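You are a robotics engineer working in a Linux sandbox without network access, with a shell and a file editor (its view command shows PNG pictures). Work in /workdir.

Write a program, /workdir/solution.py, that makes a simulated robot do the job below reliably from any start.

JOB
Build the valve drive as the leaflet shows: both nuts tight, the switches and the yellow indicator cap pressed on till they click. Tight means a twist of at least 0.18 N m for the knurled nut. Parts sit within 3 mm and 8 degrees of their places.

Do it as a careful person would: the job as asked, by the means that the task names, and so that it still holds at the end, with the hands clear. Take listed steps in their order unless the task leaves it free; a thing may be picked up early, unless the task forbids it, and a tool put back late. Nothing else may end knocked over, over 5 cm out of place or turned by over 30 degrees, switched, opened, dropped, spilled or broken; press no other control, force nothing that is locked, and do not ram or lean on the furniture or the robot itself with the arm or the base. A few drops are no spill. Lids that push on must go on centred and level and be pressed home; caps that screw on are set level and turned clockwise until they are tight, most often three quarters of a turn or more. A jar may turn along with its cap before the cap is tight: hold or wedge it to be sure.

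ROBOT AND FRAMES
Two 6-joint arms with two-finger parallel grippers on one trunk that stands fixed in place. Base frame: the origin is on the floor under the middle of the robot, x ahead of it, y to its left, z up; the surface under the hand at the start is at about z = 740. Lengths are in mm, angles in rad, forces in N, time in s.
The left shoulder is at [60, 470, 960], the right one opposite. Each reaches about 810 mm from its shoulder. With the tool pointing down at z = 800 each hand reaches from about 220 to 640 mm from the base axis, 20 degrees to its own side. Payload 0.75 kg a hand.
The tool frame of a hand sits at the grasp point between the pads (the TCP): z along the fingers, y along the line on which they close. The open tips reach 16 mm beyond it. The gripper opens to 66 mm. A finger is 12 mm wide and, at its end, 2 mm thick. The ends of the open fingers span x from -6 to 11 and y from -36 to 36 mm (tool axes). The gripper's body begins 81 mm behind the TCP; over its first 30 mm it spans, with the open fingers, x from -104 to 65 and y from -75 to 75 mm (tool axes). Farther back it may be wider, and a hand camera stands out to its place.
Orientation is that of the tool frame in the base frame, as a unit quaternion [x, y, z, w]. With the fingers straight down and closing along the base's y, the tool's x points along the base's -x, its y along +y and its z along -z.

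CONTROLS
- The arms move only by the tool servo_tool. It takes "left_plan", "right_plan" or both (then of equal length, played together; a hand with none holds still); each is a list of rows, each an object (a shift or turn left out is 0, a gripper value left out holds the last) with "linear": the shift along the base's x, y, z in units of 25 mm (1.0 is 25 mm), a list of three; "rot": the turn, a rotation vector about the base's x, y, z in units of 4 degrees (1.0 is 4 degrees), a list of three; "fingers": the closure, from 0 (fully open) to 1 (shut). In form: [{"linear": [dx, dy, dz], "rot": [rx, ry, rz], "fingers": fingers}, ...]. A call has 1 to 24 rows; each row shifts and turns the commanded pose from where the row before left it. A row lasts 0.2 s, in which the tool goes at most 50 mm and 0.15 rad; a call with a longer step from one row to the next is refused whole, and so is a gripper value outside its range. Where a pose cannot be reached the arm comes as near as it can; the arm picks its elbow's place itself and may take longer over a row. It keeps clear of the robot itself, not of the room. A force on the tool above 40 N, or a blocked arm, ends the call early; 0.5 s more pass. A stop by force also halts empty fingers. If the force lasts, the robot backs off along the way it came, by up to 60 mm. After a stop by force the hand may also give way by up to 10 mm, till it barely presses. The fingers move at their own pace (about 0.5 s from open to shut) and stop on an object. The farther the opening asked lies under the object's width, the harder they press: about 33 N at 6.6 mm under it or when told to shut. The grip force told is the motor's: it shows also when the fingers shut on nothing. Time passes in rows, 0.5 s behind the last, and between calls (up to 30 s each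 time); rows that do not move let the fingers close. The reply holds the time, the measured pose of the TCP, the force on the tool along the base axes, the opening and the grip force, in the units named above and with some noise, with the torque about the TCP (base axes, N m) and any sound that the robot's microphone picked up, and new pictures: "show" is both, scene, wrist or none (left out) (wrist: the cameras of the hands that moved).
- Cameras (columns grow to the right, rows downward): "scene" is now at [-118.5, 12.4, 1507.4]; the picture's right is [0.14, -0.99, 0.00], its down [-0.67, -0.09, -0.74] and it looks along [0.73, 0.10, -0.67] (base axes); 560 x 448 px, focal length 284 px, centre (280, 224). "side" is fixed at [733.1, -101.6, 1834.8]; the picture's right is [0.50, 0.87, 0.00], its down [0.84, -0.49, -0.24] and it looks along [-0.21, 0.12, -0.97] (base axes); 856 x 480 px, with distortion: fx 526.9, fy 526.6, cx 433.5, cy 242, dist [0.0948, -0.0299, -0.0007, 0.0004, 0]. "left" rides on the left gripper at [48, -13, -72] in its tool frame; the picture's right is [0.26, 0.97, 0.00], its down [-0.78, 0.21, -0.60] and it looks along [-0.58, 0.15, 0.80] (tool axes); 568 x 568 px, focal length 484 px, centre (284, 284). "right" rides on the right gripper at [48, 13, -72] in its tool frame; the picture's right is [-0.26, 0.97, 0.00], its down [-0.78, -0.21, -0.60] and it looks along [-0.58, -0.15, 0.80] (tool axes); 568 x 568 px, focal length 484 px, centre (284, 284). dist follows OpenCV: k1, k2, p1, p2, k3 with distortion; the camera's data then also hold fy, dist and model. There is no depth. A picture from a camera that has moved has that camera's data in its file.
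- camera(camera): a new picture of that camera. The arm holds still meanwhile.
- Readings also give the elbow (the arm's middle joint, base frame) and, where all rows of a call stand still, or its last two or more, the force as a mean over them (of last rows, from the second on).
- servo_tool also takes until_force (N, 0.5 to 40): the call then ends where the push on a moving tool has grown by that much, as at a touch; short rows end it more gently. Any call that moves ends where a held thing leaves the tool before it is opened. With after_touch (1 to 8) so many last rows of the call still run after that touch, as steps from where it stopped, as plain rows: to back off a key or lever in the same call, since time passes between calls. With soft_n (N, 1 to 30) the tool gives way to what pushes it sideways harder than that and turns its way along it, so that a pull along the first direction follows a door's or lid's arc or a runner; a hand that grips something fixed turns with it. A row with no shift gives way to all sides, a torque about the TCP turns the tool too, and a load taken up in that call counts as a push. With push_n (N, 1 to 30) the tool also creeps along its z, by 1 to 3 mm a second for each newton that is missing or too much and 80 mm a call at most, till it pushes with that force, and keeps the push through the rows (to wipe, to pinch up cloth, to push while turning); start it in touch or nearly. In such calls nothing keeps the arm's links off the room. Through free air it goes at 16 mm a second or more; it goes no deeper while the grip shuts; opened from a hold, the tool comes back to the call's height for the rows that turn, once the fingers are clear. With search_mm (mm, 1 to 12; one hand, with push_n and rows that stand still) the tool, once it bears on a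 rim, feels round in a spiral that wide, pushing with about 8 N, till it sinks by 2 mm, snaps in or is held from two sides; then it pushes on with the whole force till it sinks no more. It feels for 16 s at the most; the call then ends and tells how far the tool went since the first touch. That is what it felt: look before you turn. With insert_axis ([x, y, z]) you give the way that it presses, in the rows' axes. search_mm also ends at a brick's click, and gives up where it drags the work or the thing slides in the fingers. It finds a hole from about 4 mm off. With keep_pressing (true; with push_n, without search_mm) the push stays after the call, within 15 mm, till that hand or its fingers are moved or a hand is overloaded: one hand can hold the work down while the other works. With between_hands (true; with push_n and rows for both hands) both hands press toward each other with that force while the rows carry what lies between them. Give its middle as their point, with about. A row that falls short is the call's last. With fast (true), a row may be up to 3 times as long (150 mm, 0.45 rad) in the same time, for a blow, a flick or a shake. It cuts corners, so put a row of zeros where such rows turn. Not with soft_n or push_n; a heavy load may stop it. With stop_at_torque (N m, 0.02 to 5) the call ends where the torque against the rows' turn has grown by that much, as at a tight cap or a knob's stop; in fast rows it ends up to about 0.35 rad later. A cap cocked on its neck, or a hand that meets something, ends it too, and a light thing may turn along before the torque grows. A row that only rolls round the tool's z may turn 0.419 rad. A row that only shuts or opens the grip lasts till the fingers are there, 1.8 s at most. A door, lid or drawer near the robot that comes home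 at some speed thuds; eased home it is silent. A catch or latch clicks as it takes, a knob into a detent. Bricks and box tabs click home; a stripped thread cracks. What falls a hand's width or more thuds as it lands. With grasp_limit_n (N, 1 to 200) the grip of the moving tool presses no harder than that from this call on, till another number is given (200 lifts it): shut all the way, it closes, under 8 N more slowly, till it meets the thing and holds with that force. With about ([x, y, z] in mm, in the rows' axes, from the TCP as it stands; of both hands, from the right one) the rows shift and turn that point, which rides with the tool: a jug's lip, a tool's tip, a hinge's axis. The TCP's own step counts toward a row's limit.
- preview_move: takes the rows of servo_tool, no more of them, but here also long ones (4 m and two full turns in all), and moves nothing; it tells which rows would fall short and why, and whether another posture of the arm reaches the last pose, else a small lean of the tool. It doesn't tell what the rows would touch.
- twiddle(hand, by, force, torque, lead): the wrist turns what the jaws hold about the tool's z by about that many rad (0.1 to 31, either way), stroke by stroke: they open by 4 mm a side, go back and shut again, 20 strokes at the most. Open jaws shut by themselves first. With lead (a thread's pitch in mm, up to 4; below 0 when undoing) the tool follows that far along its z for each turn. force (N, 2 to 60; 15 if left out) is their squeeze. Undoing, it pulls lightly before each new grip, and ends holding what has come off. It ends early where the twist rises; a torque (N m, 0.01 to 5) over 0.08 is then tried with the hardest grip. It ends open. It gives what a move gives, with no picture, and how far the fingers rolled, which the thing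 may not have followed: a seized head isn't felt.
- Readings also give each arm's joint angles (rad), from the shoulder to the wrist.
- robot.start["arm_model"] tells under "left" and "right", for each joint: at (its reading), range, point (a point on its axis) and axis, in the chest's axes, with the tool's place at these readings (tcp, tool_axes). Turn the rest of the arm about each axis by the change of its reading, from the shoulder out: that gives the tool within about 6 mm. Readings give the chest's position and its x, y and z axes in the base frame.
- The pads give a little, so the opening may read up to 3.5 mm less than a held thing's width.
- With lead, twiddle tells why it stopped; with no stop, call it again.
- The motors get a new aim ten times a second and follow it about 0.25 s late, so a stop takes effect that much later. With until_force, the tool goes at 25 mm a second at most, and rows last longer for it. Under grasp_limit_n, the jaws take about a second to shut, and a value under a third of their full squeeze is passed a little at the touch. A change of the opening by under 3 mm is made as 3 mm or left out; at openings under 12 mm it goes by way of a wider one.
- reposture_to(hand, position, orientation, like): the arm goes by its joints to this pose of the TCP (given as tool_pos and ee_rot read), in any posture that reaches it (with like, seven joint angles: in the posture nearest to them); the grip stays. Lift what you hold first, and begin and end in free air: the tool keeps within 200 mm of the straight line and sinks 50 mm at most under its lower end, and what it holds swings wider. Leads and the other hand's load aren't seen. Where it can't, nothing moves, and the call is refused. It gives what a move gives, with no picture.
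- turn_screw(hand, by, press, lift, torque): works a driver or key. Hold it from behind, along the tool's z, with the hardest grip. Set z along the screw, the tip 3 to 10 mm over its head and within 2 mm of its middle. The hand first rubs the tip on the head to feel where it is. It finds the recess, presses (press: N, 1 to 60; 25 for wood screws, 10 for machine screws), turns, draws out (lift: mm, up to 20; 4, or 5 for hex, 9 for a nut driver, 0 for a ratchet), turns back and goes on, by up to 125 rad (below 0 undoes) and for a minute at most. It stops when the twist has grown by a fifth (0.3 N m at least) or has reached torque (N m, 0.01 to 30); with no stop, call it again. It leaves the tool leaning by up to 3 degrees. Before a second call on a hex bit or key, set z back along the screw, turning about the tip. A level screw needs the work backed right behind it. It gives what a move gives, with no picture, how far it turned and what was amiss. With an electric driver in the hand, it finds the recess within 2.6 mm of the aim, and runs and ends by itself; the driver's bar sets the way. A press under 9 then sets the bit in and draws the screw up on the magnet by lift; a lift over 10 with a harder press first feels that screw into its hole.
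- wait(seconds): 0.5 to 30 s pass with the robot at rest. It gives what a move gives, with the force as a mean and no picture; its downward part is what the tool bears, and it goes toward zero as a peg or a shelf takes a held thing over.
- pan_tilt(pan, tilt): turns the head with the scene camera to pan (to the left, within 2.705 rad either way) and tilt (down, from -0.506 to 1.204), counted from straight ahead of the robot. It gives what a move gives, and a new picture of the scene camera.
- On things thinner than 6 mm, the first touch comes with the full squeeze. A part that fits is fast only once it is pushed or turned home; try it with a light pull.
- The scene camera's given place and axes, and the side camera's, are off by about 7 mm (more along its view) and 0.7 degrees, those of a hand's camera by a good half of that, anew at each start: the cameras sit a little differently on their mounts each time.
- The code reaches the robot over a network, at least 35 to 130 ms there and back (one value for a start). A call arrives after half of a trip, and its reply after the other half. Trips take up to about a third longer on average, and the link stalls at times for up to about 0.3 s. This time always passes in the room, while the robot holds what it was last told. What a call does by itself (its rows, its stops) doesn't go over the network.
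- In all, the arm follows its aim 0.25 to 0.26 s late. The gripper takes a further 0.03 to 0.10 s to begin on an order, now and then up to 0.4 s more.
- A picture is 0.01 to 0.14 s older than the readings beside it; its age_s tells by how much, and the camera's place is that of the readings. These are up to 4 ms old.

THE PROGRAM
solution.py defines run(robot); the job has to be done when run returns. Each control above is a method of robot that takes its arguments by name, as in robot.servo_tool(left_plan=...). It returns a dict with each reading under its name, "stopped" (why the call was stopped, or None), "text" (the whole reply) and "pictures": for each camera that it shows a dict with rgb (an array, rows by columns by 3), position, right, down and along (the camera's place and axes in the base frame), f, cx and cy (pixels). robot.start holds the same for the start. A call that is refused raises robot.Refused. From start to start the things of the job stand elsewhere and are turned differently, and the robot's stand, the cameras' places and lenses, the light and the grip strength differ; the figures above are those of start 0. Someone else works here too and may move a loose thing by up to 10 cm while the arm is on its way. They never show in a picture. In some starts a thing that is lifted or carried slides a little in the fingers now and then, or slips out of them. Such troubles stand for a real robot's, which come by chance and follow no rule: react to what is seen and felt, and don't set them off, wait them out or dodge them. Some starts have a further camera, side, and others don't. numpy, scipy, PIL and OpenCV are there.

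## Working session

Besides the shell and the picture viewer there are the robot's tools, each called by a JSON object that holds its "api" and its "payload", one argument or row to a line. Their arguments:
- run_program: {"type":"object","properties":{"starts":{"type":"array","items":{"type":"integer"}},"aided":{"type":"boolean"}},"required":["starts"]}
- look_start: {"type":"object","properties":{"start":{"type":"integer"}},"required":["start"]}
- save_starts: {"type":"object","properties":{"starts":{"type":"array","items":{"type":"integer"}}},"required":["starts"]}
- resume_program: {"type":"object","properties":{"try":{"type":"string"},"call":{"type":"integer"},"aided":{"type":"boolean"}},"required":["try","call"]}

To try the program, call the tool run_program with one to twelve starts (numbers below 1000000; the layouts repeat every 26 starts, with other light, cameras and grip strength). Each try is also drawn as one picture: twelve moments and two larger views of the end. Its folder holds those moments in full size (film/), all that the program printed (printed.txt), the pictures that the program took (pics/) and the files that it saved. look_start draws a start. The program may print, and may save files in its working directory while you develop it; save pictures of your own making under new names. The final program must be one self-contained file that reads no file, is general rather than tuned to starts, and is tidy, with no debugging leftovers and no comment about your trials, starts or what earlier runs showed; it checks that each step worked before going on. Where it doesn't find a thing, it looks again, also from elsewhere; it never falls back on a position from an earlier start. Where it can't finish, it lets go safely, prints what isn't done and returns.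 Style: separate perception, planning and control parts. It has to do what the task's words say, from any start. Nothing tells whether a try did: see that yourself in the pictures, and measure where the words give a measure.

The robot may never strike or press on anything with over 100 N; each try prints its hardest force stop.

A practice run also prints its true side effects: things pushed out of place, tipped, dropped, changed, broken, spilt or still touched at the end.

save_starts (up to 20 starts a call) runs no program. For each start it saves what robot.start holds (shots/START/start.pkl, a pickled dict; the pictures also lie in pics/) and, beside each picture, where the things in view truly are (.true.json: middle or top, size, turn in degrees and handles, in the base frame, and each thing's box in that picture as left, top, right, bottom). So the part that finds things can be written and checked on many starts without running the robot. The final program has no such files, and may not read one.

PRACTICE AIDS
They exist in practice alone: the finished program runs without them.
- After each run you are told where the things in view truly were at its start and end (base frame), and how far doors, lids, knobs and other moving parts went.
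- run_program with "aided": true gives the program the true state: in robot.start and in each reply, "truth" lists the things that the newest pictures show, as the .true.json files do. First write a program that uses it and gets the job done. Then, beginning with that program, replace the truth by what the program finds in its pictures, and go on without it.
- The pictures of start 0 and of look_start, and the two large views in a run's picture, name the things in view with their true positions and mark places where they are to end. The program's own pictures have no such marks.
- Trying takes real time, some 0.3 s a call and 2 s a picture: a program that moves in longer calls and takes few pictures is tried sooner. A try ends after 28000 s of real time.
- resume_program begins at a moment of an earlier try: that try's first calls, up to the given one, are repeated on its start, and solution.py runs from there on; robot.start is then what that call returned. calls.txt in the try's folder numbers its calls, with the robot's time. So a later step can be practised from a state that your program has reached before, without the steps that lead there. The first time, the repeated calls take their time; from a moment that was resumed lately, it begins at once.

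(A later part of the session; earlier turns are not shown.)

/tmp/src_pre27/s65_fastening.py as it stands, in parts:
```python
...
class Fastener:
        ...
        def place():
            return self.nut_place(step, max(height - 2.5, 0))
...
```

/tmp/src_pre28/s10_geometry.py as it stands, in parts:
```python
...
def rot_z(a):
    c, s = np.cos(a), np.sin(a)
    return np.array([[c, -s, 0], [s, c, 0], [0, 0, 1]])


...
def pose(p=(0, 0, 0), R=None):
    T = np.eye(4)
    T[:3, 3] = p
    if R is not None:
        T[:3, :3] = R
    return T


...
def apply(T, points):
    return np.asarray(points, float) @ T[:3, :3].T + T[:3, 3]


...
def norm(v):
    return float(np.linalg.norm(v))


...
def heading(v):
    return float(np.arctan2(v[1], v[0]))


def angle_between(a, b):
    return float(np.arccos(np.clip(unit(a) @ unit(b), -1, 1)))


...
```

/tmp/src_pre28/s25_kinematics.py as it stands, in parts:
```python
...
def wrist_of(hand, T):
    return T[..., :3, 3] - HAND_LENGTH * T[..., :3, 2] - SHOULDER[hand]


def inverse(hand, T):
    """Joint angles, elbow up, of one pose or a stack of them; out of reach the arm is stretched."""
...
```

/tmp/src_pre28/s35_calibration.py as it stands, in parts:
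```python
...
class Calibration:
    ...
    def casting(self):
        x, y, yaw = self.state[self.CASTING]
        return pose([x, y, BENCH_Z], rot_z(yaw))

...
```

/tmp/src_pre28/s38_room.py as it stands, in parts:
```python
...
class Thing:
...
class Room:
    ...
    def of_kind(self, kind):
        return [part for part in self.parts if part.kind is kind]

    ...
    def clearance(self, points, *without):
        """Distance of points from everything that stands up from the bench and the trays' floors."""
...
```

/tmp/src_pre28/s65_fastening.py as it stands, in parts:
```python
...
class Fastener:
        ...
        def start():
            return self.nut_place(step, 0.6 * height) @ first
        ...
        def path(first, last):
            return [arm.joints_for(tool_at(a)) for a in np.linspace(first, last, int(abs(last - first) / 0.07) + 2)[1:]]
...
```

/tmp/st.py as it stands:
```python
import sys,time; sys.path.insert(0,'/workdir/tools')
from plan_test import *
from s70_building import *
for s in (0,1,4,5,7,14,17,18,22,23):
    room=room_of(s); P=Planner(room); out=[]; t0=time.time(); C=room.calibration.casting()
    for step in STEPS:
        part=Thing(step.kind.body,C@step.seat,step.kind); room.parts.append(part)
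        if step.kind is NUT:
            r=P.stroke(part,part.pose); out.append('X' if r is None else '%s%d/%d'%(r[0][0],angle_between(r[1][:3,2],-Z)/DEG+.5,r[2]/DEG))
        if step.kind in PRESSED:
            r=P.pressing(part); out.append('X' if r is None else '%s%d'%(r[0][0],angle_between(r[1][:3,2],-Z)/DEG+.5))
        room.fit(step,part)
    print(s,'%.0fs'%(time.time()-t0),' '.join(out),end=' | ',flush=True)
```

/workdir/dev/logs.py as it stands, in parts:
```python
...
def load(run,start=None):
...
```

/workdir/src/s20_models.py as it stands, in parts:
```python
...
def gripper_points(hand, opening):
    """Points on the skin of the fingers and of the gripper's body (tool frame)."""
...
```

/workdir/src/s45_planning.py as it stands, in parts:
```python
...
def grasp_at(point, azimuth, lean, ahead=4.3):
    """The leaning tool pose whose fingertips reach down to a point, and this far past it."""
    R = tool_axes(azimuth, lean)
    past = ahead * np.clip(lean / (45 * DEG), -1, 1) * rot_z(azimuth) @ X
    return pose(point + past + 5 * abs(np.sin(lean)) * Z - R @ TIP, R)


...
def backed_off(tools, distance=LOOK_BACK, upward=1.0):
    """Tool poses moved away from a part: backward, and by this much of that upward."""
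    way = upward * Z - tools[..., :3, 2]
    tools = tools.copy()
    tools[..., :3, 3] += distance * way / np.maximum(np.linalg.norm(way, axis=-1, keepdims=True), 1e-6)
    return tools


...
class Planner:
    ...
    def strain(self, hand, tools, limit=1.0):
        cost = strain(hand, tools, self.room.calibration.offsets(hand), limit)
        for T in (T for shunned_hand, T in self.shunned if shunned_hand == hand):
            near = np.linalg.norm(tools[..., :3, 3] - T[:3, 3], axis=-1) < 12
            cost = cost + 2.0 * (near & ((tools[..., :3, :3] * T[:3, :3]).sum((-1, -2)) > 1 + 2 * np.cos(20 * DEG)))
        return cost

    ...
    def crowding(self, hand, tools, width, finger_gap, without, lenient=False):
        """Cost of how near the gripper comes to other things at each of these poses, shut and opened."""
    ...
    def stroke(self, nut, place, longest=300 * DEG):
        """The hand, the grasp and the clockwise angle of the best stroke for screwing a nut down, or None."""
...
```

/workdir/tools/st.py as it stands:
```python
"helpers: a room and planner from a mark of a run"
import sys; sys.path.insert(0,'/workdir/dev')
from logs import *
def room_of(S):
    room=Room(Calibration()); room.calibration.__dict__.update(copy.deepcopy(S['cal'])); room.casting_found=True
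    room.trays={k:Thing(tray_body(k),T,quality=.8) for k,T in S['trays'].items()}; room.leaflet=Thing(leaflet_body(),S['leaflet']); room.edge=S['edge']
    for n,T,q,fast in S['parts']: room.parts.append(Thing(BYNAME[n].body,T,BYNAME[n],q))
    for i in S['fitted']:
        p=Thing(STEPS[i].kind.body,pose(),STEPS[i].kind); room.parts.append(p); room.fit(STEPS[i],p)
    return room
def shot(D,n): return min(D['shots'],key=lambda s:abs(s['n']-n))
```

```bash
cd /workdir; cat src/s25*; cat > /tmp/t18.py <<'E'
import sys; sys.path.insert(0,'/workdir/tools')
from st import *
D=load(27,96); print(sorted(D['marks']))
room=room_of(D['marks'][326]); P=Planner(room)
step=[s for s in STEPS if s.kind is NUT][1]
nut=room.of_kind(NUT)[0]; place=room.calibration.casting()@step.seat; nut.pose=place
print(place[:3,3], [norm(place[:3,3]-SHOULDER[h]) for h in HANDS])
count=120
np.set_printoptions(linewidth=220,precision=1,suppress=True)
for hand in HANDS:
  for lean in range(44,73,4):
    grasp=grasp_at(5*Z,0,lean*DEG)
    grasps=np.array([pose(R=rot_z(-2*np.pi*i/count)) for i in range(count)])@grasp
    T=place@grasps
    c=P.strain(hand,T); c2=P.strain(hand,T,LENIENT); c3=P.strain(hand,backed_off(T),LENIENT)
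    ok=np.flatnonzero(np.isfinite(c2))
    if len(ok):
        print(hand,lean,ok); print(' strain',c[ok]); print(' len',c2[ok]); print(' back',c3[ok]); print(' crowd',P.crowding(hand,T[ok],NUT_WIDTH,STROKE_GAP,nut)); print(' wrist',np.linalg.norm(wrist_of(hand,T[ok]),axis=-1))
E
python3 /tmp/t18.py
```

```text
from s20_models import *  # LINK

# =====================================================================================
# Kinematics of the arms (joints: base, shoulder, elbow, forearm roll, wrist pitch, wrist roll)
# =====================================================================================

SHOULDER = {"left": np.array([60.0, 470.0, 960.0]), "right": np.array([60.0, -470.0, 960.0])}
UPPER_ARM = np.array([60.0, 0.0, 300.0])
FOREARM, HAND_LENGTH = 300.0, 199.5
REACH = 598.0            # farthest useful distance of the wrist from the shoulder
BODY_FRONT, BODY_TOP = 186.0, 842.0      # the robot's own body, with a margin
OUTERMOST = np.array([(64, 26, -71), (64, -26, -71), (64, 26, -97), (64, -26, -97), (34, 75, -80), (34, -75, -80),
                      (-24, 75, -80), (-24, -75, -80), (-108, 26, -99), (-108, -26, -99), (-108, 26, -140),
                      (-108, -26, -140), (30, 35, -140), (30, -35, -140), (35, 0, -180), (35, 0, -225)], float)
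STIFFNESS = np.array([72.0, 280.0, 240.0, 46.0, 95.0, 10.4]) * 1e3      # N mm / rad


def forward(hand, q, with_jacobian=False):
    side = SIDE[hand]
    base = rot_z(side * q[0])
    upper = base @ rot_y(q[1])
    fore = upper @ rot_y(q[2])
    rolled = fore @ rot_z(side * q[3])
    R = rolled @ rot_y(q[4]) @ rot_z(side * q[5])
    elbow = SHOULDER[hand] + upper @ UPPER_ARM
    wrist = elbow + FOREARM * fore[:, 2]
    T = pose(wrist + HAND_LENGTH * R[:, 2], R)
    if not with_jacobian:
        return T
    axes = np.array([side * Z, base[:, 1], base[:, 1], side * fore[:, 2], rolled[:, 1], side * R[:, 2]])
    pivots = np.array([SHOULDER[hand], SHOULDER[hand], elbow, wrist, wrist, wrist])
    return T, np.vstack([np.cross(axes, T[:3, 3] - pivots).T, axes.T])


def wrist_of(hand, T):
    return T[..., :3, 3] - HAND_LENGTH * T[..., :3, 2] - SHOULDER[hand]


def inverse(hand, T):
    """Joint angles, elbow up, of one pose or a stack of them; out of reach the arm is stretched."""
    side, upper, offset = SIDE[hand], norm(UPPER_ARM), np.arctan2(UPPER_ARM[0], UPPER_ARM[2])
    x, y, z = np.moveaxis(wrist_of(hand, T), -1, 0)
    bend = np.arccos(np.clip((x * x + y * y + z * z - upper ** 2 - FOREARM ** 2) / (2 * upper * FOREARM), -1, 1))
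    shoulder = np.arctan2(np.hypot(x, y), z) - offset
    shoulder = shoulder - np.arctan2(FOREARM * np.sin(bend), upper + FOREARM * np.cos(bend))
    base, pitch = np.arctan2(y, x)[..., None], (shoulder + bend + offset)[..., None]
    radial = np.cos(base) * T[..., 0, :3] + np.sin(base) * T[..., 1, :3]
    across = np.cos(base) * T[..., 1, :3] - np.sin(base) * T[..., 0, :3]
    below = np.cos(pitch) * radial - np.sin(pitch) * T[..., 2, :3]
    along = np.sin(pitch) * radial + np.cos(pitch) * T[..., 2, :3]
    return np.stack([side * base[..., 0], shoulder, bend + offset, side * np.arctan2(across[..., 2], below[..., 2]),
                     np.arccos(np.clip(along[..., 2], -1, 1)), side * np.arctan2(along[..., 1], -along[..., 0])], -1)


def lag_of(q):
    """How far each joint's command has to lead it: for its sag, and either way for its friction."""
    upper, fore, hand = np.sin(np.cumsum(q[[1, 2, 4]]))
    sag = [0, -10.8 - 12.3 * upper - 4.6 * fore - 10.9 * hand, -0.8 - 1.1 * upper - 6 * fore + 9.5 * hand,
           0, 0.3 + 1.2 * hand, 0]
    friction = [0.5 + 3.3 * abs(upper), 9 + 10.5 * abs(upper), 6.9, 3.9, 2.6, 2.7]
    return np.array(sag) * 1e-3, np.array(friction) * 1e-3


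def bearing(hand, point):
    return heading(point[:2] - SHOULDER[hand][:2])


def tool_axes(azimuth, lean=0.0):
    """Fingers down and leaning toward the azimuth, with the camera behind and below them."""
    return rot_z(azimuth) @ rot_y(np.pi - lean)


def strain(hand, T, offsets, limit):
    """0 for an easy posture, more near the arm's limits, its singular wrist or the robot's body, infinite beyond."""
    q = inverse(hand, T) - offsets
    reach = np.linalg.norm(wrist_of(hand, T), axis=-1)
    corners = spread_out(T, OUTERMOST)
    off_body = np.maximum(corners[..., 0] - BODY_FRONT, corners[..., 2] - BODY_TOP).min(-1)
    shares = np.stack([1 + (reach - REACH) / np.where(reach < REACH, 23, 15), (q[..., 1] - 1.1) / 0.09,
                       (q[..., 2] - 2.35) / 0.3, (np.abs(q[..., 3]) - 0.8) / 1.0, (0.55 - q[..., 4]) / 0.3,
                       (q[..., 4] - 1.85) / 0.25, (np.abs(q[..., 5]) - 2.0) / 0.8, (30 - off_body) / 22])
    return np.where(shares.max(0) <= limit, (np.maximum(shares, 0) ** 2).sum(0), np.inf)
[37, 58, 80, 105, 126, 146, 165, 197, 221, 326, 338, 971, 1031, 1078, 1117, 1159, 1183]
[668.   33.5 820.8] [761.3023030855908, 801.5481710040847]
left 48 [11 12 13 14 15 16 17 18 19]
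 strain [inf 1.7 1.3 1.2 1.2 1.2 1.4 inf inf]
 len [2.3 1.7 1.3 1.2 1.2 1.2 1.4 1.8 2.5]
 back [0.2 0.1 0.1 0.1 0.1 0.1 0.1 0.2 0.2]
 crowd [inf inf inf inf inf inf inf inf  2.]
 wrist [599.6 597.8 596.6 595.9 595.7 596.  596.9 598.2 600.1]
left 52 [ 8  9 10 11 12 13 14 15 16 17 18 19 20 21]
 strain [inf 1.3 0.8 0.5 0.4 0.4 0.4 0.4 0.4 0.4 0.4 0.6 0.9 1.6]
 len [2.4 1.3 0.8 0.5 0.4 0.4 0.4 0.4 0.4 0.4 0.4 0.6 0.9 1.6]
 back [0.1 0.  0.  0.  0.1 0.2 0.2 0.3 0.2 0.2 0.1 0.  0.  0.1]
 crowd [inf inf inf inf inf inf inf inf inf inf inf 1.6 0.1 0. ]
 wrist [598.7 595.2 592.3 589.8 587.9 586.6 585.8 585.6 585.9 586.9 588.4 590.4 593.  596.1]
left 56 [ 7  8  9 10 11 12 13 14 15 16 17 18 19 20 21 22 23]
 strain [1.6 0.8 0.4 0.3 0.4 0.5 0.7 0.8 0.8 0.7 0.6 0.5 0.3 0.3 0.4 1.  inf]
 len [1.6 0.8 0.4 0.3 0.4 0.5 0.7 0.8 0.8 0.7 0.6 0.5 0.3 0.3 0.4 1.  2. ]
 back [0.  0.  0.  0.2 0.3 0.6 0.8 0.9 1.  0.9 0.7 0.5 0.3 0.1 0.  0.  0.1]
 crowd [inf inf inf inf inf inf inf inf inf inf inf inf 1.7 0.6 0.  0.  0. ]
 wrist [594.9 590.6 586.9 583.7 581.  579.  577.6 576.7 576.5 576.9 577.9 579.5 581.7 584.5 587.8 591.7 596.1]
left 60 [ 6  7  8  9 10 11 12 13 17 18 19 20 21 22 23 24]
 strain [inf 0.7 0.3 0.2 0.4 0.7 inf inf inf 0.9 0.6 0.4 0.3 0.4 0.9 inf]
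 len [1.7 0.7 0.3 0.2 0.4 0.7 1.  1.4 1.3 0.9 0.6 0.4 0.3 0.4 0.9 2.1]
 back [0.1 0.1 0.1 0.2 0.5 0.8 1.1 inf 1.4 1.  0.7 0.4 0.2 0.1 0.1 0.1]
 crowd [inf inf inf inf inf inf inf inf inf 3.8 2.1 0.5 0.  0.  0.  0. ]
 wrist [593.1 588.1 583.5 579.5 576.2 573.4 571.2 569.7 570.  571.7 574.  577.  580.5 584.7 589.3 594.6]
left 64 [ 6  7  8  9 10 11 12 18 19 20 21 22 23 24]
 strain [1.1 0.5 0.3 0.5 0.8 1.2 inf inf 1.2 0.8 0.5 0.4 0.7 1.4]
 len [1.1 0.5 0.3 0.5 0.8 1.2 1.7 1.7 1.2 0.8 0.5 0.4 0.7 1.4]
 back [0.2 0.2 0.3 0.6 0.9 1.3 1.9 1.8 1.3 0.9 0.6 0.4 0.3 0.3]
 crowd [inf inf inf inf inf inf inf inf 2.  0.3 0.  0.  0.  0. ]
 wrist [587.7 582.3 577.6 573.4 569.8 566.9 564.6 565.1 567.6 570.7 574.4 578.8 583.7 589.2]
left 68 [ 5  6  7  8  9 10 11 12 18 19 20 21 22 23 24]
 strain [inf 1.  0.6 0.6 0.9 1.3 inf inf inf inf 1.3 0.9 0.7 0.8 1.4]
 len [2.1 1.  0.6 0.6 0.9 1.3 1.8 2.6 2.5 1.8 1.3 0.9 0.7 0.8 1.4]
 back [0.3 0.4 0.5 0.7 1.  1.4 1.9 inf inf 1.9 1.4 1.  0.7 0.6 0.5]
 crowd [inf inf inf inf inf inf inf inf inf 1.7 0.1 0.  0.  0.  0. ]
 wrist [589.4 583.3 577.8 572.8 568.4 564.7 561.7 559.3 559.8 562.4 565.6 569.5 574.1 579.2 584.9]
left 72 [ 6  7  8  9 10 21 22 23 24]
 strain [1.3 1.  1.  inf inf inf 1.1 1.2 1.6]
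 len [1.3 1.  1.  1.3 1.7 1.3 1.1 1.2 1.6]
 back [0.7 0.8 1.  1.4 inf 1.5 1.1 0.9 0.8]
 crowd [inf inf inf inf inf  0.  0.  0.  0.]
 wrist [580.2 574.4 569.3 564.8 560.9 565.9 570.6 575.9 581.8]
```

```bash
cd /workdir; cat tools/plan_test.py | head -50; cat tools/nutyaw.py; sed -n 1,136p src/s22*
```

```text
import sys,time; sys.path.insert(0,'/workdir/src'); sys.path.insert(0,'/workdir/tools')
from s45_planning import *
import json,glob
def things(s):
    th={}
    for f in glob.glob(f'/workdir/shots/{s}/pics/*.true.json'):
        for t in json.load(open(f))['things']: th[(t['name'],tuple(t['centre']))]=t
    return list(th.values())
NAMES={'drive motor':MOTOR,'small gear':GEARS[0],'medium gear':GEARS[1],'large gear':GEARS[2],'output wheel':WHEEL,'top plate':TOP_PLATE,'spacer sleeve':SLEEVE,'knurled nut':NUT,'limit switch':SWITCH,'indicator cap':CAP}
def room_of(s):
    import pickle,os
    f='/tmp/room%d.pkl'%s
    if os.path.exists(f):
        D=pickle.load(open(f,'rb')); room=Room(Calibration()); room.calibration.set_casting(D[0]); room.casting_found=True; by={k.name:k for k in KINDS}
        room.trays={k:Thing(tray_body(k),T) for k,T in D[1].items()}; room.leaflet=Thing(leaflet_body(),D[2]); room.parts=[Thing(by[n].body,T,by[n]) for n,T in D[3]]
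        pic=Picture(pickle.load(open(f'/workdir/shots/{s}/start.pkl','rb'))['pictures']['scene']); align_overview(pic,D[0]); room.edge=bench_edge_in_overview(pic,min(T[0,3] for T in D[1].values())-120); return room
    room=room_of0(s); pickle.dump((room.calibration.casting(),{k:t.pose for k,t in room.trays.items()},room.leaflet.pose,[(p.kind.name,p.pose) for p in room.parts]),open(f,'wb')); return room
def room_of0(s):
    cal=Calibration(); room=Room(cal); cams=list(CAMS); rng=np.random.default_rng(s)
    for t in things(s):
        if 'casting' in t['name']: cal.set_casting(pose(t['centre'],rot_z(t['yaw']*DEG))); room.casting_found=True; continue
        k=NAMES.get(t['name']) or cams.pop(); R=rot_z(t['yaw']*DEG)
        if k is SWITCH and t['tilt']>45: R=R@rot_x(np.pi/2)
        room.parts.append(Thing(k.body,pose(np.array(t['centre'])-R[:,2]*t['size'][2]/2,R),k))
    c=cal.casting()[:3,3]
    for side in HANDS: room.trays[side]=Thing(tray_body(side),pose([c[0],c[1]-SIDE[side]*280,740]))
    import pickle
    st=pickle.load(open(f'/workdir/shots/{s}/start.pkl','rb')); pic=Picture(st['pictures']['scene']); tr=trays_in_overview(pic)
    seen=sweep(pic,casting_body(),c,(54,54),3,[heading(cal.casting()[:3,0])],2,1); drift=c-seen[0][:3,3]
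    for side,T in tr.items(): room.trays[side].pose=shifted(T,drift)
    if not tr: print('no trays')
    for side,tray in room.trays.items():   # nudge the trays so that they agree with the parts
        def bad(T):
            tray.pose=T; b=0
            for p in room.parts:
                pts=apply(p.pose,p.corners if p.kind is not TOP_PLATE else lattice(range(-110,111,4),(-26,0,26),[0])); 
                if p.kind is WHEEL: b+=.2*norm(apply(inv(T),p.middle)[:2]-[67,-79])*(side=='left'); continue
                b+=max((room.ground(pts)-pts[:,2]).max()-1.2,0)+max((pts[:,2]-room.ground(pts)).min()-1.5,0)
            return b
        T0=tray.pose; tray.pose=min((nudged(T0,np.r_[x,y,0,0,0,a*DEG]) for x in range(-12,13,4) for y in range(-12,13,4) for a in (-2,0,2)),key=lambda T:bad(T)+.02*norm(gap(T,T0)[:3]))
    room.leaflet=Thing(leaflet_body(),pose([max(c[0]+190,room.trays['right'].pose[0,3]+190),c[1]+30,740]))
    return room
if __name__=='__main__':
  for s in map(int,sys.argv[1:] or range(26)):
    room=room_of(s); P=Planner(room); out=[]; t0=time.time()
    for step in STEPS:
        L=room.of_kind(step.kind)
        if not L: out.append('?'); continue
        part=L[0]; seat=room.calibration.casting()@step.rest; o=''
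        for k in range(4):
"nutyaw.py RUN [starts]: true yaw of the nut (relative to the casting) after each of the last strokes"
import sys; sys.path.insert(0,'/workdir/dev')
from logs import *
import re
run=int(sys.argv[1])
for D in ([load(run,int(s)) for s in sys.argv[2:]] or load(run)):
    notes=D['notes']; idx=[i for i,l in enumerate(notes) if ' stroke ' in l]
    for i in idx:
        j=next((k for k in range(i+1,len(notes)) if ' == ' in notes[k] or 'SETBACK' in notes[k]),len(notes)-1)
        a,b=int(notes[i].split()[0]),int(notes[j].split()[0])
        cal=next(s for s in D['shots'] if s['n']>=a)
        post=min((apply(cal['cal'].casting(),[x,0,90]) for x in POST_X),key=lambda p:min([norm(T[:2,3]-p[:2]) for n,T in cal['parts'] if n=='nut']))
        def yaw(c):
            tr=c['r'].get('truth') or []; nuts=[t for t in tr if t['name']=='knurled nut' and norm(np.array(t['centre'][:2])-post[:2])<40]; ca=[t for t in tr if t['name'] in('valve drive casting','top plate')]
            return (nuts[0]['yaw']-(ca[0]['yaw'] if ca else 0),nuts[0]['centre'][2]) if nuts else None
        ys=[(c['n'],yaw(c)) for c in D['calls'] if c['name']=='camera' and c['n']>=a]; ys=[(n,y) for n,y in ys if y]
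        out=[]
        for k in range(i,j):
            w=notes[k].split(); n=int(w[0])
            if w[2] in('turned','roll') and not (w[2]=='turned' and float(w[3])>290):
                pre=[y for m,y in ys if m<=n]; post_=[y for m,y in ys if m>n]
                d='%+.0f'%-wrap(post_[0][0]-pre[-1][0],360) if pre and post_ else '?'
                sn=notes[k+1].split() if 'snug' in notes[k+1] else None
                out.append('R%.1f>%s'%(float(w[3]),d) if w[2]=='roll' else '%.0f%s(%s)>%s'%(float(w[3]),'!' if sn else '',sn[3] if sn else w[5],d))
        print(D['start'],' '.join(notes[i].split()[3:]),'|',' '.join(out[-11:]))
from s20_models import *  # LINK

# =====================================================================================
# The job: the kinds of part, how each can be held, and the leaflet's steps
# =====================================================================================


def annulus(z, radius, bore):
    a = np.arange(36) * 2.4
    r = np.linspace(bore + 0.25 * (radius - bore), radius - 0.2 * (radius - bore), 36)
    return np.c_[r * np.cos(a), r * np.sin(a), np.full(36, z)]


def drum(top, radius, bore, bottom=0.0):
    """Points on the top, on the bottom and on the side of a round body."""
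    side = annulus(0, radius + 0.2, radius + 0.2) + np.linspace(0.8 * bottom + 0.2 * top, 0.2 * bottom + 0.8 * top, 36)[:, None] * Z
    return [annulus(top, radius, bore), annulus(bottom, radius, bore), side]


def lattice(xs, ys, zs):
    return np.array(list(itertools.product(xs, ys, zs)), float)


def lying(down, centre, height):
    """The pose on a level plane of a part whose direction down points at the plane from this height."""
    R = rot_x(np.pi) if down[2] > 0.999 else rot(shortest_turn(np.asarray(down, float), -Z))
    return pose(height * Z - R @ centre, R)


def balance(body):
    """A part's centre of mass, and the poses in which it lies firmly, from the most upright one on."""
    if body.hulls:
        corners, planes = body.hulls[0]
        centre = corners.mean(0)
        faces = [(n, ((body.corners() - centre) @ n).max()) for n in planes[:, :3]]
    else:
        _, _, radii, bottoms, tops = body.cylinders[body.cylinders[:, 1] == 0].T
        centre = np.average((bottoms + tops) / 2, weights=radii ** 2 * (tops - bottoms)) * Z
        profile = np.vstack([np.c_[side * radii, zs - centre[2]] for side in (-1, 1) for zs in (bottoms, tops)])
        hull, faces = ConvexHull(profile), []
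        for (out, up, offset), ends in zip(hull.equations, profile[hull.simplices]):
            along = ends @ [-up, out]
            if out > -1e-6 and min(-along.min(), along.max()) > -0.19 * offset:
                faces.append((np.array([out, 0, up]), -offset))
    return centre, [lying(down, centre, height) for down, height in sorted(faces, key=lambda face: face[0][2])]


class Kind:
    """A kind of part. Its frame is under its middle, with z up as it is fitted."""

    def __init__(self, name, body, side, copies, holds, face, colour, yaw_period=0.0, marks=None, reversible=False):
        self.name, self.body = name, body
        self.side = side                 # the tray that it lies on or near
        self.copies = copies             # turns about z that leave it the same; 0 for a round part
        self.holds = holds               # (azimuths, width, places for the fingertips from best to worst)
        self.face = face                 # (height, radius, bore) of its most telling round face
        self.colour = colour
        self.marks = marks or [(colour, drum(*face))]         # (colour, faces that show it); the first is searched for
        self.yaw_period = yaw_period     # of the teeth, or of the whole outline
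        self.reversible = reversible     # the same either way up
        corners = body.corners()
        self.height = float(corners[:, 2].max())
        self.radius = float(np.linalg.norm(corners[:, :2], axis=1).max())
        self.centre, self.lies = balance(body)


def all_round(width, *heights):
    return [([0], width, [(0, 0, z) for z in heights])]


def gear_kind(name, teeth, colour):
    return Kind(name, gear_body(teeth), "left", 0, all_round(11, 7.5), (5.8, teeth / 2 - 1, 3), colour,
                2 * np.pi / teeth)


def cam_kind(colour):
    azimuths = [a + turn for a in (-8, 0, 8, 57, 65, 75, 90, 105, 115, 123) for turn in (0, 180)]
    holds = [([a], 27.2 if abs(wrap(a, 180)) < 30 else 23, [(0, -2.1 * (abs(wrap(a, 180)) < 30), z) for z in (2.2, 4.8)])
             for a in azimuths]
    return Kind(colour + " cam", cam_body(), "right", 1, holds, (9, 11.5, 6.3), colour, 2 * np.pi, reversible=True)


MOTOR = Kind("motor", motor_body(), "left", 0, all_round(28, 8.5, 12) + all_round(11, 21), (29, 6, 1.5), "gold", np.pi / 6,
             [("gold", drum(29, 6, 1.5, 19)), ("steel", drum(19, 12.5, 7)[:2])])
GEARS = gear_kind("white gear", 30, "white"), gear_kind("yellow gear", 36, "yellow"), gear_kind("red gear", 42, "red")
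WHEEL = Kind("output wheel", wheel_body(), "left", 0, all_round(10, 35, 46, 58), (29.8, 23, 6), "black", np.pi / 24,
             [("black", drum(29.8, 23, 6, 24))])
SLEEVE = Kind("sleeve", sleeve_body(), "left", 0, all_round(18, 30, 42), (52, 9, 5), "beige", reversible=True)
TOP_PLATE = Kind("top plate", plate_body(), "right", 1,
                 [([0, 180], 52, [(x, 0, z) for z in (-2.5, 1.2) for x in (0, -12, 12, -26, 26)])], None, "teal",
                 marks=[("teal", [lattice(range(-83, -26, 4), (-19.5, -14.7), [PLATE])])])
NUT = Kind("nut", nut_body(), "right", 0, all_round(26, 3.5, 7), (14, 12.3, 4.6), "brass",
           marks=[("brass", drum(14, 12.3, 4.6, 4.1))])
SWITCH = Kind("switch", switch_body(), "right", 2, [([0], 12, [(0, 0, 8)]), ([90], 28, [(0, 0, z) for z in (8, 3, -2)])],
              (18.8, 3.5, 0), "dark",
              marks=[("faint orange", [lattice((-2, 0, 2), (-1, 1), [18.8])]
                      + [lattice((-2.5, -1, 1, 2.5), [y], [17.9]) for y in (-2.45, 2.45)]),
                     ("dark", [np.vstack([lattice((-10, -7, 7, 10), (-5.7, 5.7), (4, 7, 12)),
                                          lattice((-11, -8, 8, 11), (-3, 3), (0, 16.7))])])])
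CAMS = cam_kind("green"), cam_kind("orange")
CAP = Kind("indicator cap", cap_body(), "right", 2, [(range(0, 180, 15), 26, [(0, 0, 3.5), (0, 0, 6.5)])],
           (15, 11.5, 0), "yellow", np.pi)


class Step:
    """One part of the leaflet: its seat on the casting, and the heights at which it meets a guide."""

    def __init__(self, kind, x, y, z, *entries, proud=0.0):
        self.kind, self.seat, self.entries = kind, pose([x, y, z]), entries
        self.rest = shifted(self.seat, proud * Z)      # where it lies till it is screwed or pressed home

    def holds(self, T):
        """Whether a part at this pose (casting's frame) is in its place, fastened or not."""
        yaw = wrap(heading(T[:3, 0]), 2 * np.pi / self.kind.copies) if self.kind.copies else 0.0
        return (norm(T[:2, 3] - self.seat[:2, 3]) < 4 and self.seat[2, 3] - 4 < T[2, 3] < self.rest[2, 3] + 2.5
                and angle_between(T[:3, 2], Z) < 5 * DEG and abs(yaw) < 5.5 * DEG)


PLATE_Z = DECK + 52
PLATE_TOP = PLATE_Z + PLATE
SHAFT_TOP = 110.5
THREAD_PITCH, NUT_WIDTH = 1.25, 24.5
STEPS = ([Step(MOTOR, MOTOR_X, 0, DECK, RING_TOP)]
         + [Step(gear, x, 0, z, PIN_TOP + 1) for gear, x, z in zip(GEARS, PIN_X, SHOULDERS)]
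         + [Step(WHEEL, BUSH_X, 0, SHAFT_TOP - 69, BUSH_TOP)]
         + [Step(SLEEVE, x, 0, DECK, POST_TOP) for x in POST_X]
         + [Step(TOP_PLATE, 0, 0, PLATE_Z, SHAFT_TOP, POST_TOP)]
         + [Step(NUT, x, 0, PLATE_TOP, POST_TOP, proud=7.2) for x in POST_X]
         + [Step(SWITCH, SWITCH_X, y, PLATE_TOP, PLATE_Z + 13, proud=1.7) for y in (-SWITCH_Y, SWITCH_Y)]
         + [Step(cam, BUSH_X, 0, PLATE_TOP + 9 * i, SHAFT_TOP) for i, cam in enumerate(CAMS)]
         + [Step(CAP, BUSH_X, 0, SHAFT_TOP - 8.2, SHAFT_TOP, proud=2.0)])
KINDS = list(dict.fromkeys(step.kind for step in STEPS))

# Parts that click home: the height of the face to press on, the fingers' opening, and the fingers' azimuths.
PRESSED = {SWITCH: (16.7, 14.0, [a + turn for a in (90, 78, 102, 66, 114) for turn in (0, 180)]),
           CAP: (15.0, 6.0, range(0, 360, 15))}
```

```bash
cd /workdir; python3 tools/nutyaw.py 27 2>&1 | cut -c1-260; cat > /tmp/t26.py <<'E'
import sys; sys.path.insert(0,'/workdir/tools')
from plan_test import *
for s in range(26):
    room=room_of(s); P=Planner(room)
    for st in STEPS[:8]:
        p=room.of_kind(st.kind)
        p=p[0] if p else Thing(st.kind.body,pose(),st.kind)
        if p not in room.parts: room.parts.append(p)
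        room.fit(st,p)
    out=[]
    for st in STEPS[8:10]:
        nut=room.of_kind(NUT)[0]; place=room.calibration.casting()@st.seat; nut.pose=place
        k=P.stroke(nut,place); 
        out.append('%s %3.0f lean %2.0f d %.0f'%(k[0][0],k[2]/DEG,angle_between(k[1][:3,2],-Z)/DEG,min(norm((place[:3,3]-SHOULDER[h])[:2]) for h in HANDS)) if k else 'none')
        room.fit(st,nut)
    c=room.calibration.casting()
    print(s,c[:2,3].round(),round(heading(c[:3,0])/DEG),out,flush=True)
E
python3 /tmp/t26.py
```

```text
102 right 147.00 24.00 48.00 | R7.1>+118 R4.2>-177 R1.2>+62 R0.0>+1 R0.0>-0 8!(0.27)>+11 4!(0.48)>+4
102 right 297.00 16.00 None | 153!(0.39)>+125 18!(0.51)>+1
81 left 297.00 16.00 None | 144!(0.50)>+124 16!(0.40)>+1
81 right 93.00 36.00 48.00 | R7.2>+133 R4.5>+175 R1.3>+53 R0.0>+1 R0.0>-0 35!(0.33)>+15 1!(0.17)>-0
87 left 297.00 16.00 None | 150!(0.46)>+127 20!(0.46)>+1
87 left 171.00 16.00 48.00 | R7.2>-44 R5.2>-89 R3.1>-45 R0.7>+177 R0.0>-0 10!(0.21)>+14 2!(0.45)>+8
90 left 297.00 16.00 None | 116!(0.35)>+116 1!(0.32)>-0
90 left 117.00 24.00 44.00 | R7.2>+108 R5.5>+93 R4.0>+88 R2.3>+149 R0.6>-99 R0.0>-0 37!(0.39)>+37 3!(0.16)>-0
93 left 63.00 48.00 48.00 | R6.8>-32 R4.5>-46 R2.3>-51 R0.0>+130 R0.0>-0 42(0.19)>+13 42(0.14)>+1 1!(0.18)>+3 1!(0.10)>+1
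93 right 297.00 0.00 None | 119!(0.16)>+118 14!(0.60)>+10
94 left 93.00 40.00 48.00 | R7.2>-49 R5.5>-68 R3.0>-26 R0.8>+142 R1.8>-0 16!(0.29)>+21 34!(0.05)>+4 4!(-0.08)>-1
94 left 297.00 16.00 None | 130!(0.44)>+124 1!(0.43)>+1
96 right 129.00 28.00 48.00 | R7.2>+108 R4.7>+173 R1.4>+79 R0.0>+1 R0.0>-0 18!(0.48)>+18 25!(0.43)>+1
96 left 12.00 56.00 56.00 | 12(0.11)>-1 12(-0.04)>+1 12(0.17)>-0 12(0.01)>-0 12(0.03)>-0 12(0.05)>-0 12(0.16)>-0 12(0.09)>-0 12(-0.05)>-0 12(0.01)>-0 12(0.12)>-0
97 right 297.00 0.00 None | 106!(0.19)>+106 6!(0.52)>+10
97 left 99.00 24.00 48.00 | R6.8>-140 R5.0>-52 R2.5>-85 R0.3>-137 R0.0>-0 42(-0.07)>+31 40!(0.29)>+39 1!(0.30)>+3
98 right 108.00 40.00 48.00 | R7.1>-63 R5.0>-73 R2.8>-46 R0.6>-178 R0.3>-0 11!(0.40)>+18 20!(0.32)>-0
98 left 297.00 0.00 None | 118!(0.55)>+115 1!(0.29)>+1
99 left 138.00 28.00 48.00 | R6.9>+148 R4.9>+137 R3.4>+133 R1.6>+92 R0.5>-175 R0.0>-0 42(0.14)>+31 6!(0.37)>+11 8!(0.45)>+1
99 left 297.00 16.00 None | 145!(0.32)>+123 16!(0.43)>-0
0 [476.  11.] 9 ['r 297 lean  0 d 566', 'l  36 lean 40 d 677']
1 [474.  53.] 180 ['l 105 lean 36 d 659', 'l 297 lean 16 d 524']
2 [416. 132.] 42 ['l 297 lean 16 d 493', 'l 297 lean 16 d 508']
3 [502.  79.] -64 ['l 297 lean 16 d 503', 'r  93 lean 36 d 670']
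4 [540. -11.] 14 ['r 297 lean  0 d 583', 'l  21 lean 52 d 734']
5 [519.  61.] -7 ['l 291 lean 16 d 539', 'l  36 lean 36 d 696']
6 [555. -15.] 134 ['r  93 lean 44 d 682', 'l 159 lean 16 d 597']
7 [539. -65.] 177 ['r  75 lean 44 d 700', 'r 297 lean  0 d 561']
8 [507. 130.] 165 ['l 111 lean 36 d 651', 'l 297 lean 16 d 474']
9 [509. 164.] -96 ['l 297 lean 16 d 505', 'l 162 lean 16 d 595']
10 [481.  37.] -105 ['l 297 lean  0 d 561', 'r 297 lean  0 d 573']
11 [455.  82.] 17 ['l 297 lean 16 d 515', 'l 144 lean 20 d 605']
12 [485. 148.] -36 ['l 297 lean 16 d 437', 'l 117 lean 24 d 629']
13 [553. 128.] 106 ['l  90 lean 40 d 677', 'l 297 lean 16 d 529']
14 [560.  94.] -4 ['l 297 lean  0 d 548', 'l  24 lean 48 d 708']
15 [535. -27.] -145 ['l  75 lean 48 d 708', 'r 297 lean  0 d 555']
16 [525. 113.] 164 ['l  93 lean 40 d 676', 'l 297 lean 16 d 498']
17 [497.  11.] -13 ['l 297 lean  0 d 556', 'r  36 lean 48 d 702']
18 [577.  11.] 14 ['r 132 lean 28 d 624', 'l  12 lean 64 d 750']
19 [498.  29.] 38 ['r 297 lean  0 d 570', 'l 102 lean 24 d 640']
20 [462. -20.] 169 ['r 108 lean 40 d 658', 'r 297 lean  0 d 560']
21 [496. 176.] 170 ['l 138 lean 24 d 615', 'l 297 lean 16 d 440']
22 [516. -49.] 20 ['r 297 lean 16 d 533', 'r  27 lean 44 d 710']
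23 [441. 109.] -13 ['l 297 lean 16 d 445', 'l 141 lean 20 d 610']
24 [ 477. -163.] -170 ['r 147 lean 20 d 605', 'r 297 lean 16 d 434']
25 [494. 187.] -91 ['l 297 lean 16 d 474', 'l 297 lean  0 d 575']
```

```bash
cd /workdir; grep -n "^POST_X\|^BUSH_X\|^SWITCH_X\|POST_X =\|BUSH_X\b.*=\|DECK.*=\|PLATE.*=" src/s20* | head; sed -n '/^def plate_body/,/^def /p;/^def nut_body/,/^def /p;/^def gripper_points/,/^def /p;/^def finger_solids/,/^def /p' src/s20*; python3 - <<'E'
import pickle
st=pickle.load(open('/workdir/shots/0/start.pkl','rb'))
for j in st['arm_model']['left']['joints'] if 'joints' in st['arm_model']['left'] else st['arm_model']['left']: print(j)
E
ls runs | grep -E "start(4|30|56|5|31|57|14|40|17|43|69|22|48|0|18|44|70)$"
```

```text
70:DECK = 24.0
71:MOTOR_X, PIN_X, BUSH_X, POST_X = -55.0, (-34.0, -10.0, 17.0), 47.0, (-96.0, 96.0)
74:TRAY_FLOOR, TRAY_RIM, RIB_TOP, TUBE_TOP, PLATE = 5.0, 9.0, 14.5, 20.4, 4.8
75:SWITCH_X, SWITCH_Y = 13.0, 16.3
def finger_solids(opening):
    body = Body()
    for side in (-1, 1):
        def section(xs, back, thick):
            return [finger_point(side, opening, x, back, out) for x in xs for out in (0, thick)]
        body.hull(section((-0.8, 9.2), 0, 1.6) + section((-26.3, 24.2), 75, 27))
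        body.hull(section((10, 21.5), 59, 23) + section((10, 29), 64, 26)
                  + section((10, 33), 72, 28) + section((10, 33), 85, 28))
    return body


@functools.lru_cache(64)
def gripper_points(hand, opening):
def gripper_points(hand, opening):
    """Points on the skin of the fingers and of the gripper's body (tool frame)."""
    fingers, body = [], []
    for side in (-1, 1):
        for back in (0, 3, 7, 12, 18, 24, 30, 36, 43, 50, 57, 64, 72):
            front, width, thick = 9.2 + 0.33 * back, 10 + 0.67 * back, 1.6 + 0.34 * back
            xs, outs = np.linspace(front - width, front, 3 + back // 13), np.linspace(0, thick, 2 + back // 18)
            fingers += [finger_point(side, opening, x, back, out) for x in xs for out in outs
                        if x in xs[[0, -1]] or out == thick or back < 13]
    rail = (-24, 34), (-75, 75), (-104, -80)
    camera = (38, 64), (13 * SIDE[hand] - 13, 13 * SIDE[hand] + 13), (-97, -71)
    bracket = (-108, -58), (-26, 26), (-140, -99)
    for xs, ys, zs in (rail, camera, bracket):
        grid = [np.linspace(a, b, int((b - a) / 13) + 1) for a, b in (xs, ys)]
        body += [(x, y, z) for x in grid[0] for y in grid[1] for z in zs if z == zs[1] or x in xs or y in ys]
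    return np.array(fingers), np.array(body)


# The casting's frame lies on the bench under its middle, with x toward the output wheel.
BENCH_Z = 740.0
DECK = 24.0
MOTOR_X, PIN_X, BUSH_X, POST_X = -55.0, (-34.0, -10.0, 17.0), 47.0, (-96.0, 96.0)
SHOULDERS = (45.0, 52.0, 59.0)
RING_TOP, PIN_TOP, BUSH_TOP, POST_TOP = 29.0, 81.0, 65.0, 95.0
TRAY_FLOOR, TRAY_RIM, RIB_TOP, TUBE_TOP, PLATE = 5.0, 9.0, 14.5, 20.4, 4.8
SWITCH_X, SWITCH_Y = 13.0, 16.3
LABEL_X, LABEL_Y = (-85.0, -25.3), (-20.3, -13.9)


def casting_body():
def plate_body():
    xs, ys = (-110, 110), (-26.05, 26.05)
    body = Body().box(xs, ys, (0, PLATE)).rectangle(xs, ys, PLATE, (60, 16)).rectangle(xs, ys, 0, (60, 16), 0.5)
    for x, radius in zip(POST_X + PIN_X + (BUSH_X,), (4.3, 4.3, 2.95, 2.95, 2.95, 5.5)):
        body.circle(x, 0, PLATE, radius, 20, 1.5)
    for x, y in itertools.product((SWITCH_X - 9, SWITCH_X + 9), (-SWITCH_Y, SWITCH_Y)):
        body.cylinder(x, y, 1.4, PLATE, 12, 0.7).circle(x, y, PLATE, 1.4, 8, 0.5)
    return body.rectangle(LABEL_X, LABEL_Y, PLATE + 0.1, (24, 5))


def nut_body():
def nut_body():
    body = Body().cylinder(0, 0, 7.75, 0, 4.1, 0.5).cylinder(0, 0, 12.55, 4.1, 14, 0.5)
    body.circle(0, 0, 0.1, 7.75, 32, 0.6).circle(0, 0, 4.4, 12.55, 48, 0.6).circle(0, 0, 14, 12.35, 48)
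    return body.circle(0, 0, 0, 4.3, 24).circle(0, 0, 14, 4.3, 24)


def switch_body():
at
range
point
axis
slides
tcp
tool_axes
003_start0
004_start0
005_start0
006_start0
007_start0
009_start0
009_start4
009_start5
010_start4
011_start0
012_start0
013_start0
013_start5
014_start4
023_start14
023_start18
023_start22
023_start4
023_start5
024_start0
024_start14
024_start17
024_start18
024_start22
024_start4
024_start5
025_start0
025_start30
025_start31
025_start40
025_start43
025_start44
026_start48
026_start56
026_start57
026_start69
026_start70
```

```bash
cd /workdir; for r in 25 26; do python3 tools/nutyaw.py $r 2>&1 | awk '$3<70' | cut -c1-300; done; python3 - <<'E'
import pickle
st=pickle.load(open('/workdir/shots/0/start.pkl','rb'))
print(st['arm_model']['left']['range'])
E
cat >> /tmp/t18.py <<'E'
print('-----')
grasp=grasp_at(5*Z,0,56*DEG)
for i in (19,17,15,13,11,9,7):
    T=place@pose(R=rot_z(-2*np.pi*i/count))@grasp
    for op in (NUT_WIDTH,NUT_WIDTH+5,NUT_WIDTH+10):
        pts=apply(T,gripper_points('left',op)[0]); c=room.clearance(pts,nut); k=np.argmin(c)
        print(i,op,round(c[k],1),apply(inv(room.calibration.casting()),pts[k]),gripper_points('left',op)[0][k],end=' | ')
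    print(np.round(inverse('left',T),2))
for lean in (56,60,64,68):
  for i in (23,24,25,26,27):
    T=place@pose(R=rot_z(-2*np.pi*i/count))@grasp_at(5*Z,0,lean*DEG); print(lean,i,np.round(inverse('left',T)*100).astype(int),round(norm(wrist_of('left',T))))
E
python3 /tmp/t18.py | sed -n '/-----/,$p'
```

```text
30 left 24.00 48.00 52.00 | 24(-0.16)>+22 24(-0.24)>+24 24(-0.26)>+21 24(-0.17)>+25 24(-0.19)>+20 24(-0.26)>+26 24(-0.16)>+19 24(-0.17)>+24 24(-0.24)>+20 24(-0.12)>+24 23!(0.05)>+21
30 left 24.00 48.00 52.00 | 
30 left 24.00 48.00 52.00 | 
30 left 24.00 48.00 52.00 | 
30 left 24.00 48.00 52.00 | 
40 left 42.00 40.00 48.00 | R7.2>-35 R5.3>+16 R2.7>+59 R1.1>-37 R0.0>-0 R0.0>-0
40 left 42.00 40.00 48.00 | 15!(0.31)>+8 22!(0.21)>-0
43 right 66.00 40.00 52.00 | R7.2>-19 R5.6>-139 R3.4>+138 R0.9>+22 R0.3>-1 R0.0>-0 41!(1.69)>+4
43 right 57.00 40.00 52.00 | 
43 right 57.00 40.00 52.00 | 
43 right 57.00 40.00 52.00 | 
43 right 57.00 40.00 52.00 | 
48 left 30.00 52.00 48.00 | R7.2>-2 R4.9>-0 R2.5>-40 R0.1>+44 R0.0>-0 23!(0.09)>+13 26!(0.22)>+1
56 left 21.00 52.00 52.00 | R2.2>+1 R0.9>-40 R0.0>+24 R0.0>-0 18!(0.17)>+18 18!(0.12)>+1 21(0.27)>-0 18!(0.16)>-0 20!(0.35)>+1 20!(0.20)>-0 19!(0.19)>-0
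57 left 42.00 32.00 44.00 | R7.2>+66 R5.8>+122 R4.1>-168 R2.2>-118 R0.1>+82 R0.0>-0 39(0.30)>+35 2!(0.15)>-0 1!(0.11)>+1
69 right 33.00 48.00 52.00 | R0.0>-5 R0.0>-0 30(-0.04)>+18 2!(0.04)>-0 30(0.04)>+1 1!(0.03)>-0 30(-0.02)>+1 1!(0.06)>-0 30(-0.10)>-0 2!(0.05)>-0 2!(0.11)>-0
[[-3.05433, 3.05433], [-1.81514, 1.22173], [0.0, 0.0], [0.03491, 3.10669], [-3.05433, 3.05433], [-1.8326, 2.19911], [-3.05433, 3.05433]]
-----
19 24.5 5.0 [86.5 -7.9 85.8] [  9.2 -12.2  16. ] | 19 29.5 4.5 [ 55.5   4.  110.2] [  4.  -31.8 -20. ] | 19 34.5 2.1 [ 53.4   2.7 110.2] [  4.  -34.3 -20. ] | [ 0.6  1.1  0.8  0.7  0.4 -0.8]
17 24.5 2.1 [ 49.9   5.7 111. ] [  7.9 -32.3 -27. ] | 17 29.5 1.3 [ 52.3   3.5 103.2] [ 12.5 -31.8 -20. ] | 17 34.5 -1.2 [ 50.4   1.9 103.2] [ 12.5 -34.3 -20. ] | [ 0.6  1.1  0.8  0.4  0.3 -0.5]
15 24.5 -1.1 [ 46.5   3.9 104.5] [ 15.6 -32.3 -27. ] | 15 29.5 -2.1 [48.8  2.3 96.1] [ 21.1 -31.8 -20. ] | 15 34.5 -4.5 [47.   0.5 96.1] [ 21.1 -34.3 -20. ] | [ 0.6  1.1  0.8  0.   0.3 -0. ]
13 24.5 -3.6 [ 46.4  -1.3 104.5] [ 15.6 -32.3 -27. ] | 13 29.5 -1.8 [48.8 -2.7 96.1] [ 21.1 -31.8 -20. ] | 13 34.5 -1.7 [50.2 -1.  96.1] [ 21.1 -29.6 -20. ] | [ 0.7  1.1  0.8 -0.4  0.3  0.4]
11 24.5 -4.1 [46.1  0.4 98.1] [ 23.4 -26.8 -27. ] | 11 29.5 -2.2 [44.7 -1.7 98.1] [ 23.4 -29.3 -27. ] | 11 34.5 -4.0 [46.3  0.7 98.1] [ 23.4 -26.4 -27. ] | [ 0.7  1.1  0.8 -0.6  0.4  0.7]
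9 24.5 -3.3 [48.8 -0.  98.1] [ 23.4 -21.4 -27. ] | 9 29.5 -2.7 [47.6 -2.2 98.1] [ 23.4 -23.9 -27. ] | 9 34.5 -3.1 [49.   0.4 98.1] [ 23.4 -21.  -27. ] | [ 0.7  1.1  0.7 -0.8  0.5  0.9]
7 24.5 -1.5 [ 44.1   2.1 100.1] [ 25.7 -16.6 -34. ] | 7 29.5 -1.3 [ 43.2  -0.3 100.1] [ 25.7 -19.1 -34. ] | 7 34.5 0.0 [49.2 -4.6 98.1] [ 23.4 -21.  -27. ] | [ 0.7  1.2  0.6 -0.8  0.6  1. ]
56 23 [  50  120   56   81   64 -102] 596
56 24 [  49  126   45   80   72 -103] 601
56 25 [ 48 138  20  75  86 -97] 606
56 26 [  47  138   20   79   90 -103] 612
56 27 [  46  138   20   82   95 -108] 619
60 23 [  50  117   67  101   57 -123] 589
60 24 [  48  121   59   99   64 -123] 595
60 25 [  47  127   47   96   73 -121] 600
60 26 [  46  140   20   89   86 -111] 606
60 27 [  45  140   20   92   91 -116] 613
64 23 [  49  116   74  123   53 -145] 584
64 24 [  48  119   67  119   60 -143] 589
64 25 [  46  124   58  115   68 -139] 595
64 26 [  45  131   44  109   77 -134] 602
64 27 [  44  143   20  102   88 -124] 609
68 23 [  48  116   79  145   52 -167] 579
68 24 [  47  119   73  139   59 -162] 585
68 25 [  46  123   64  133   66 -157] 591
68 26 [  44  129   52  126   74 -151] 598
68 27 [  43  140   30  117   84 -139] 605
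```

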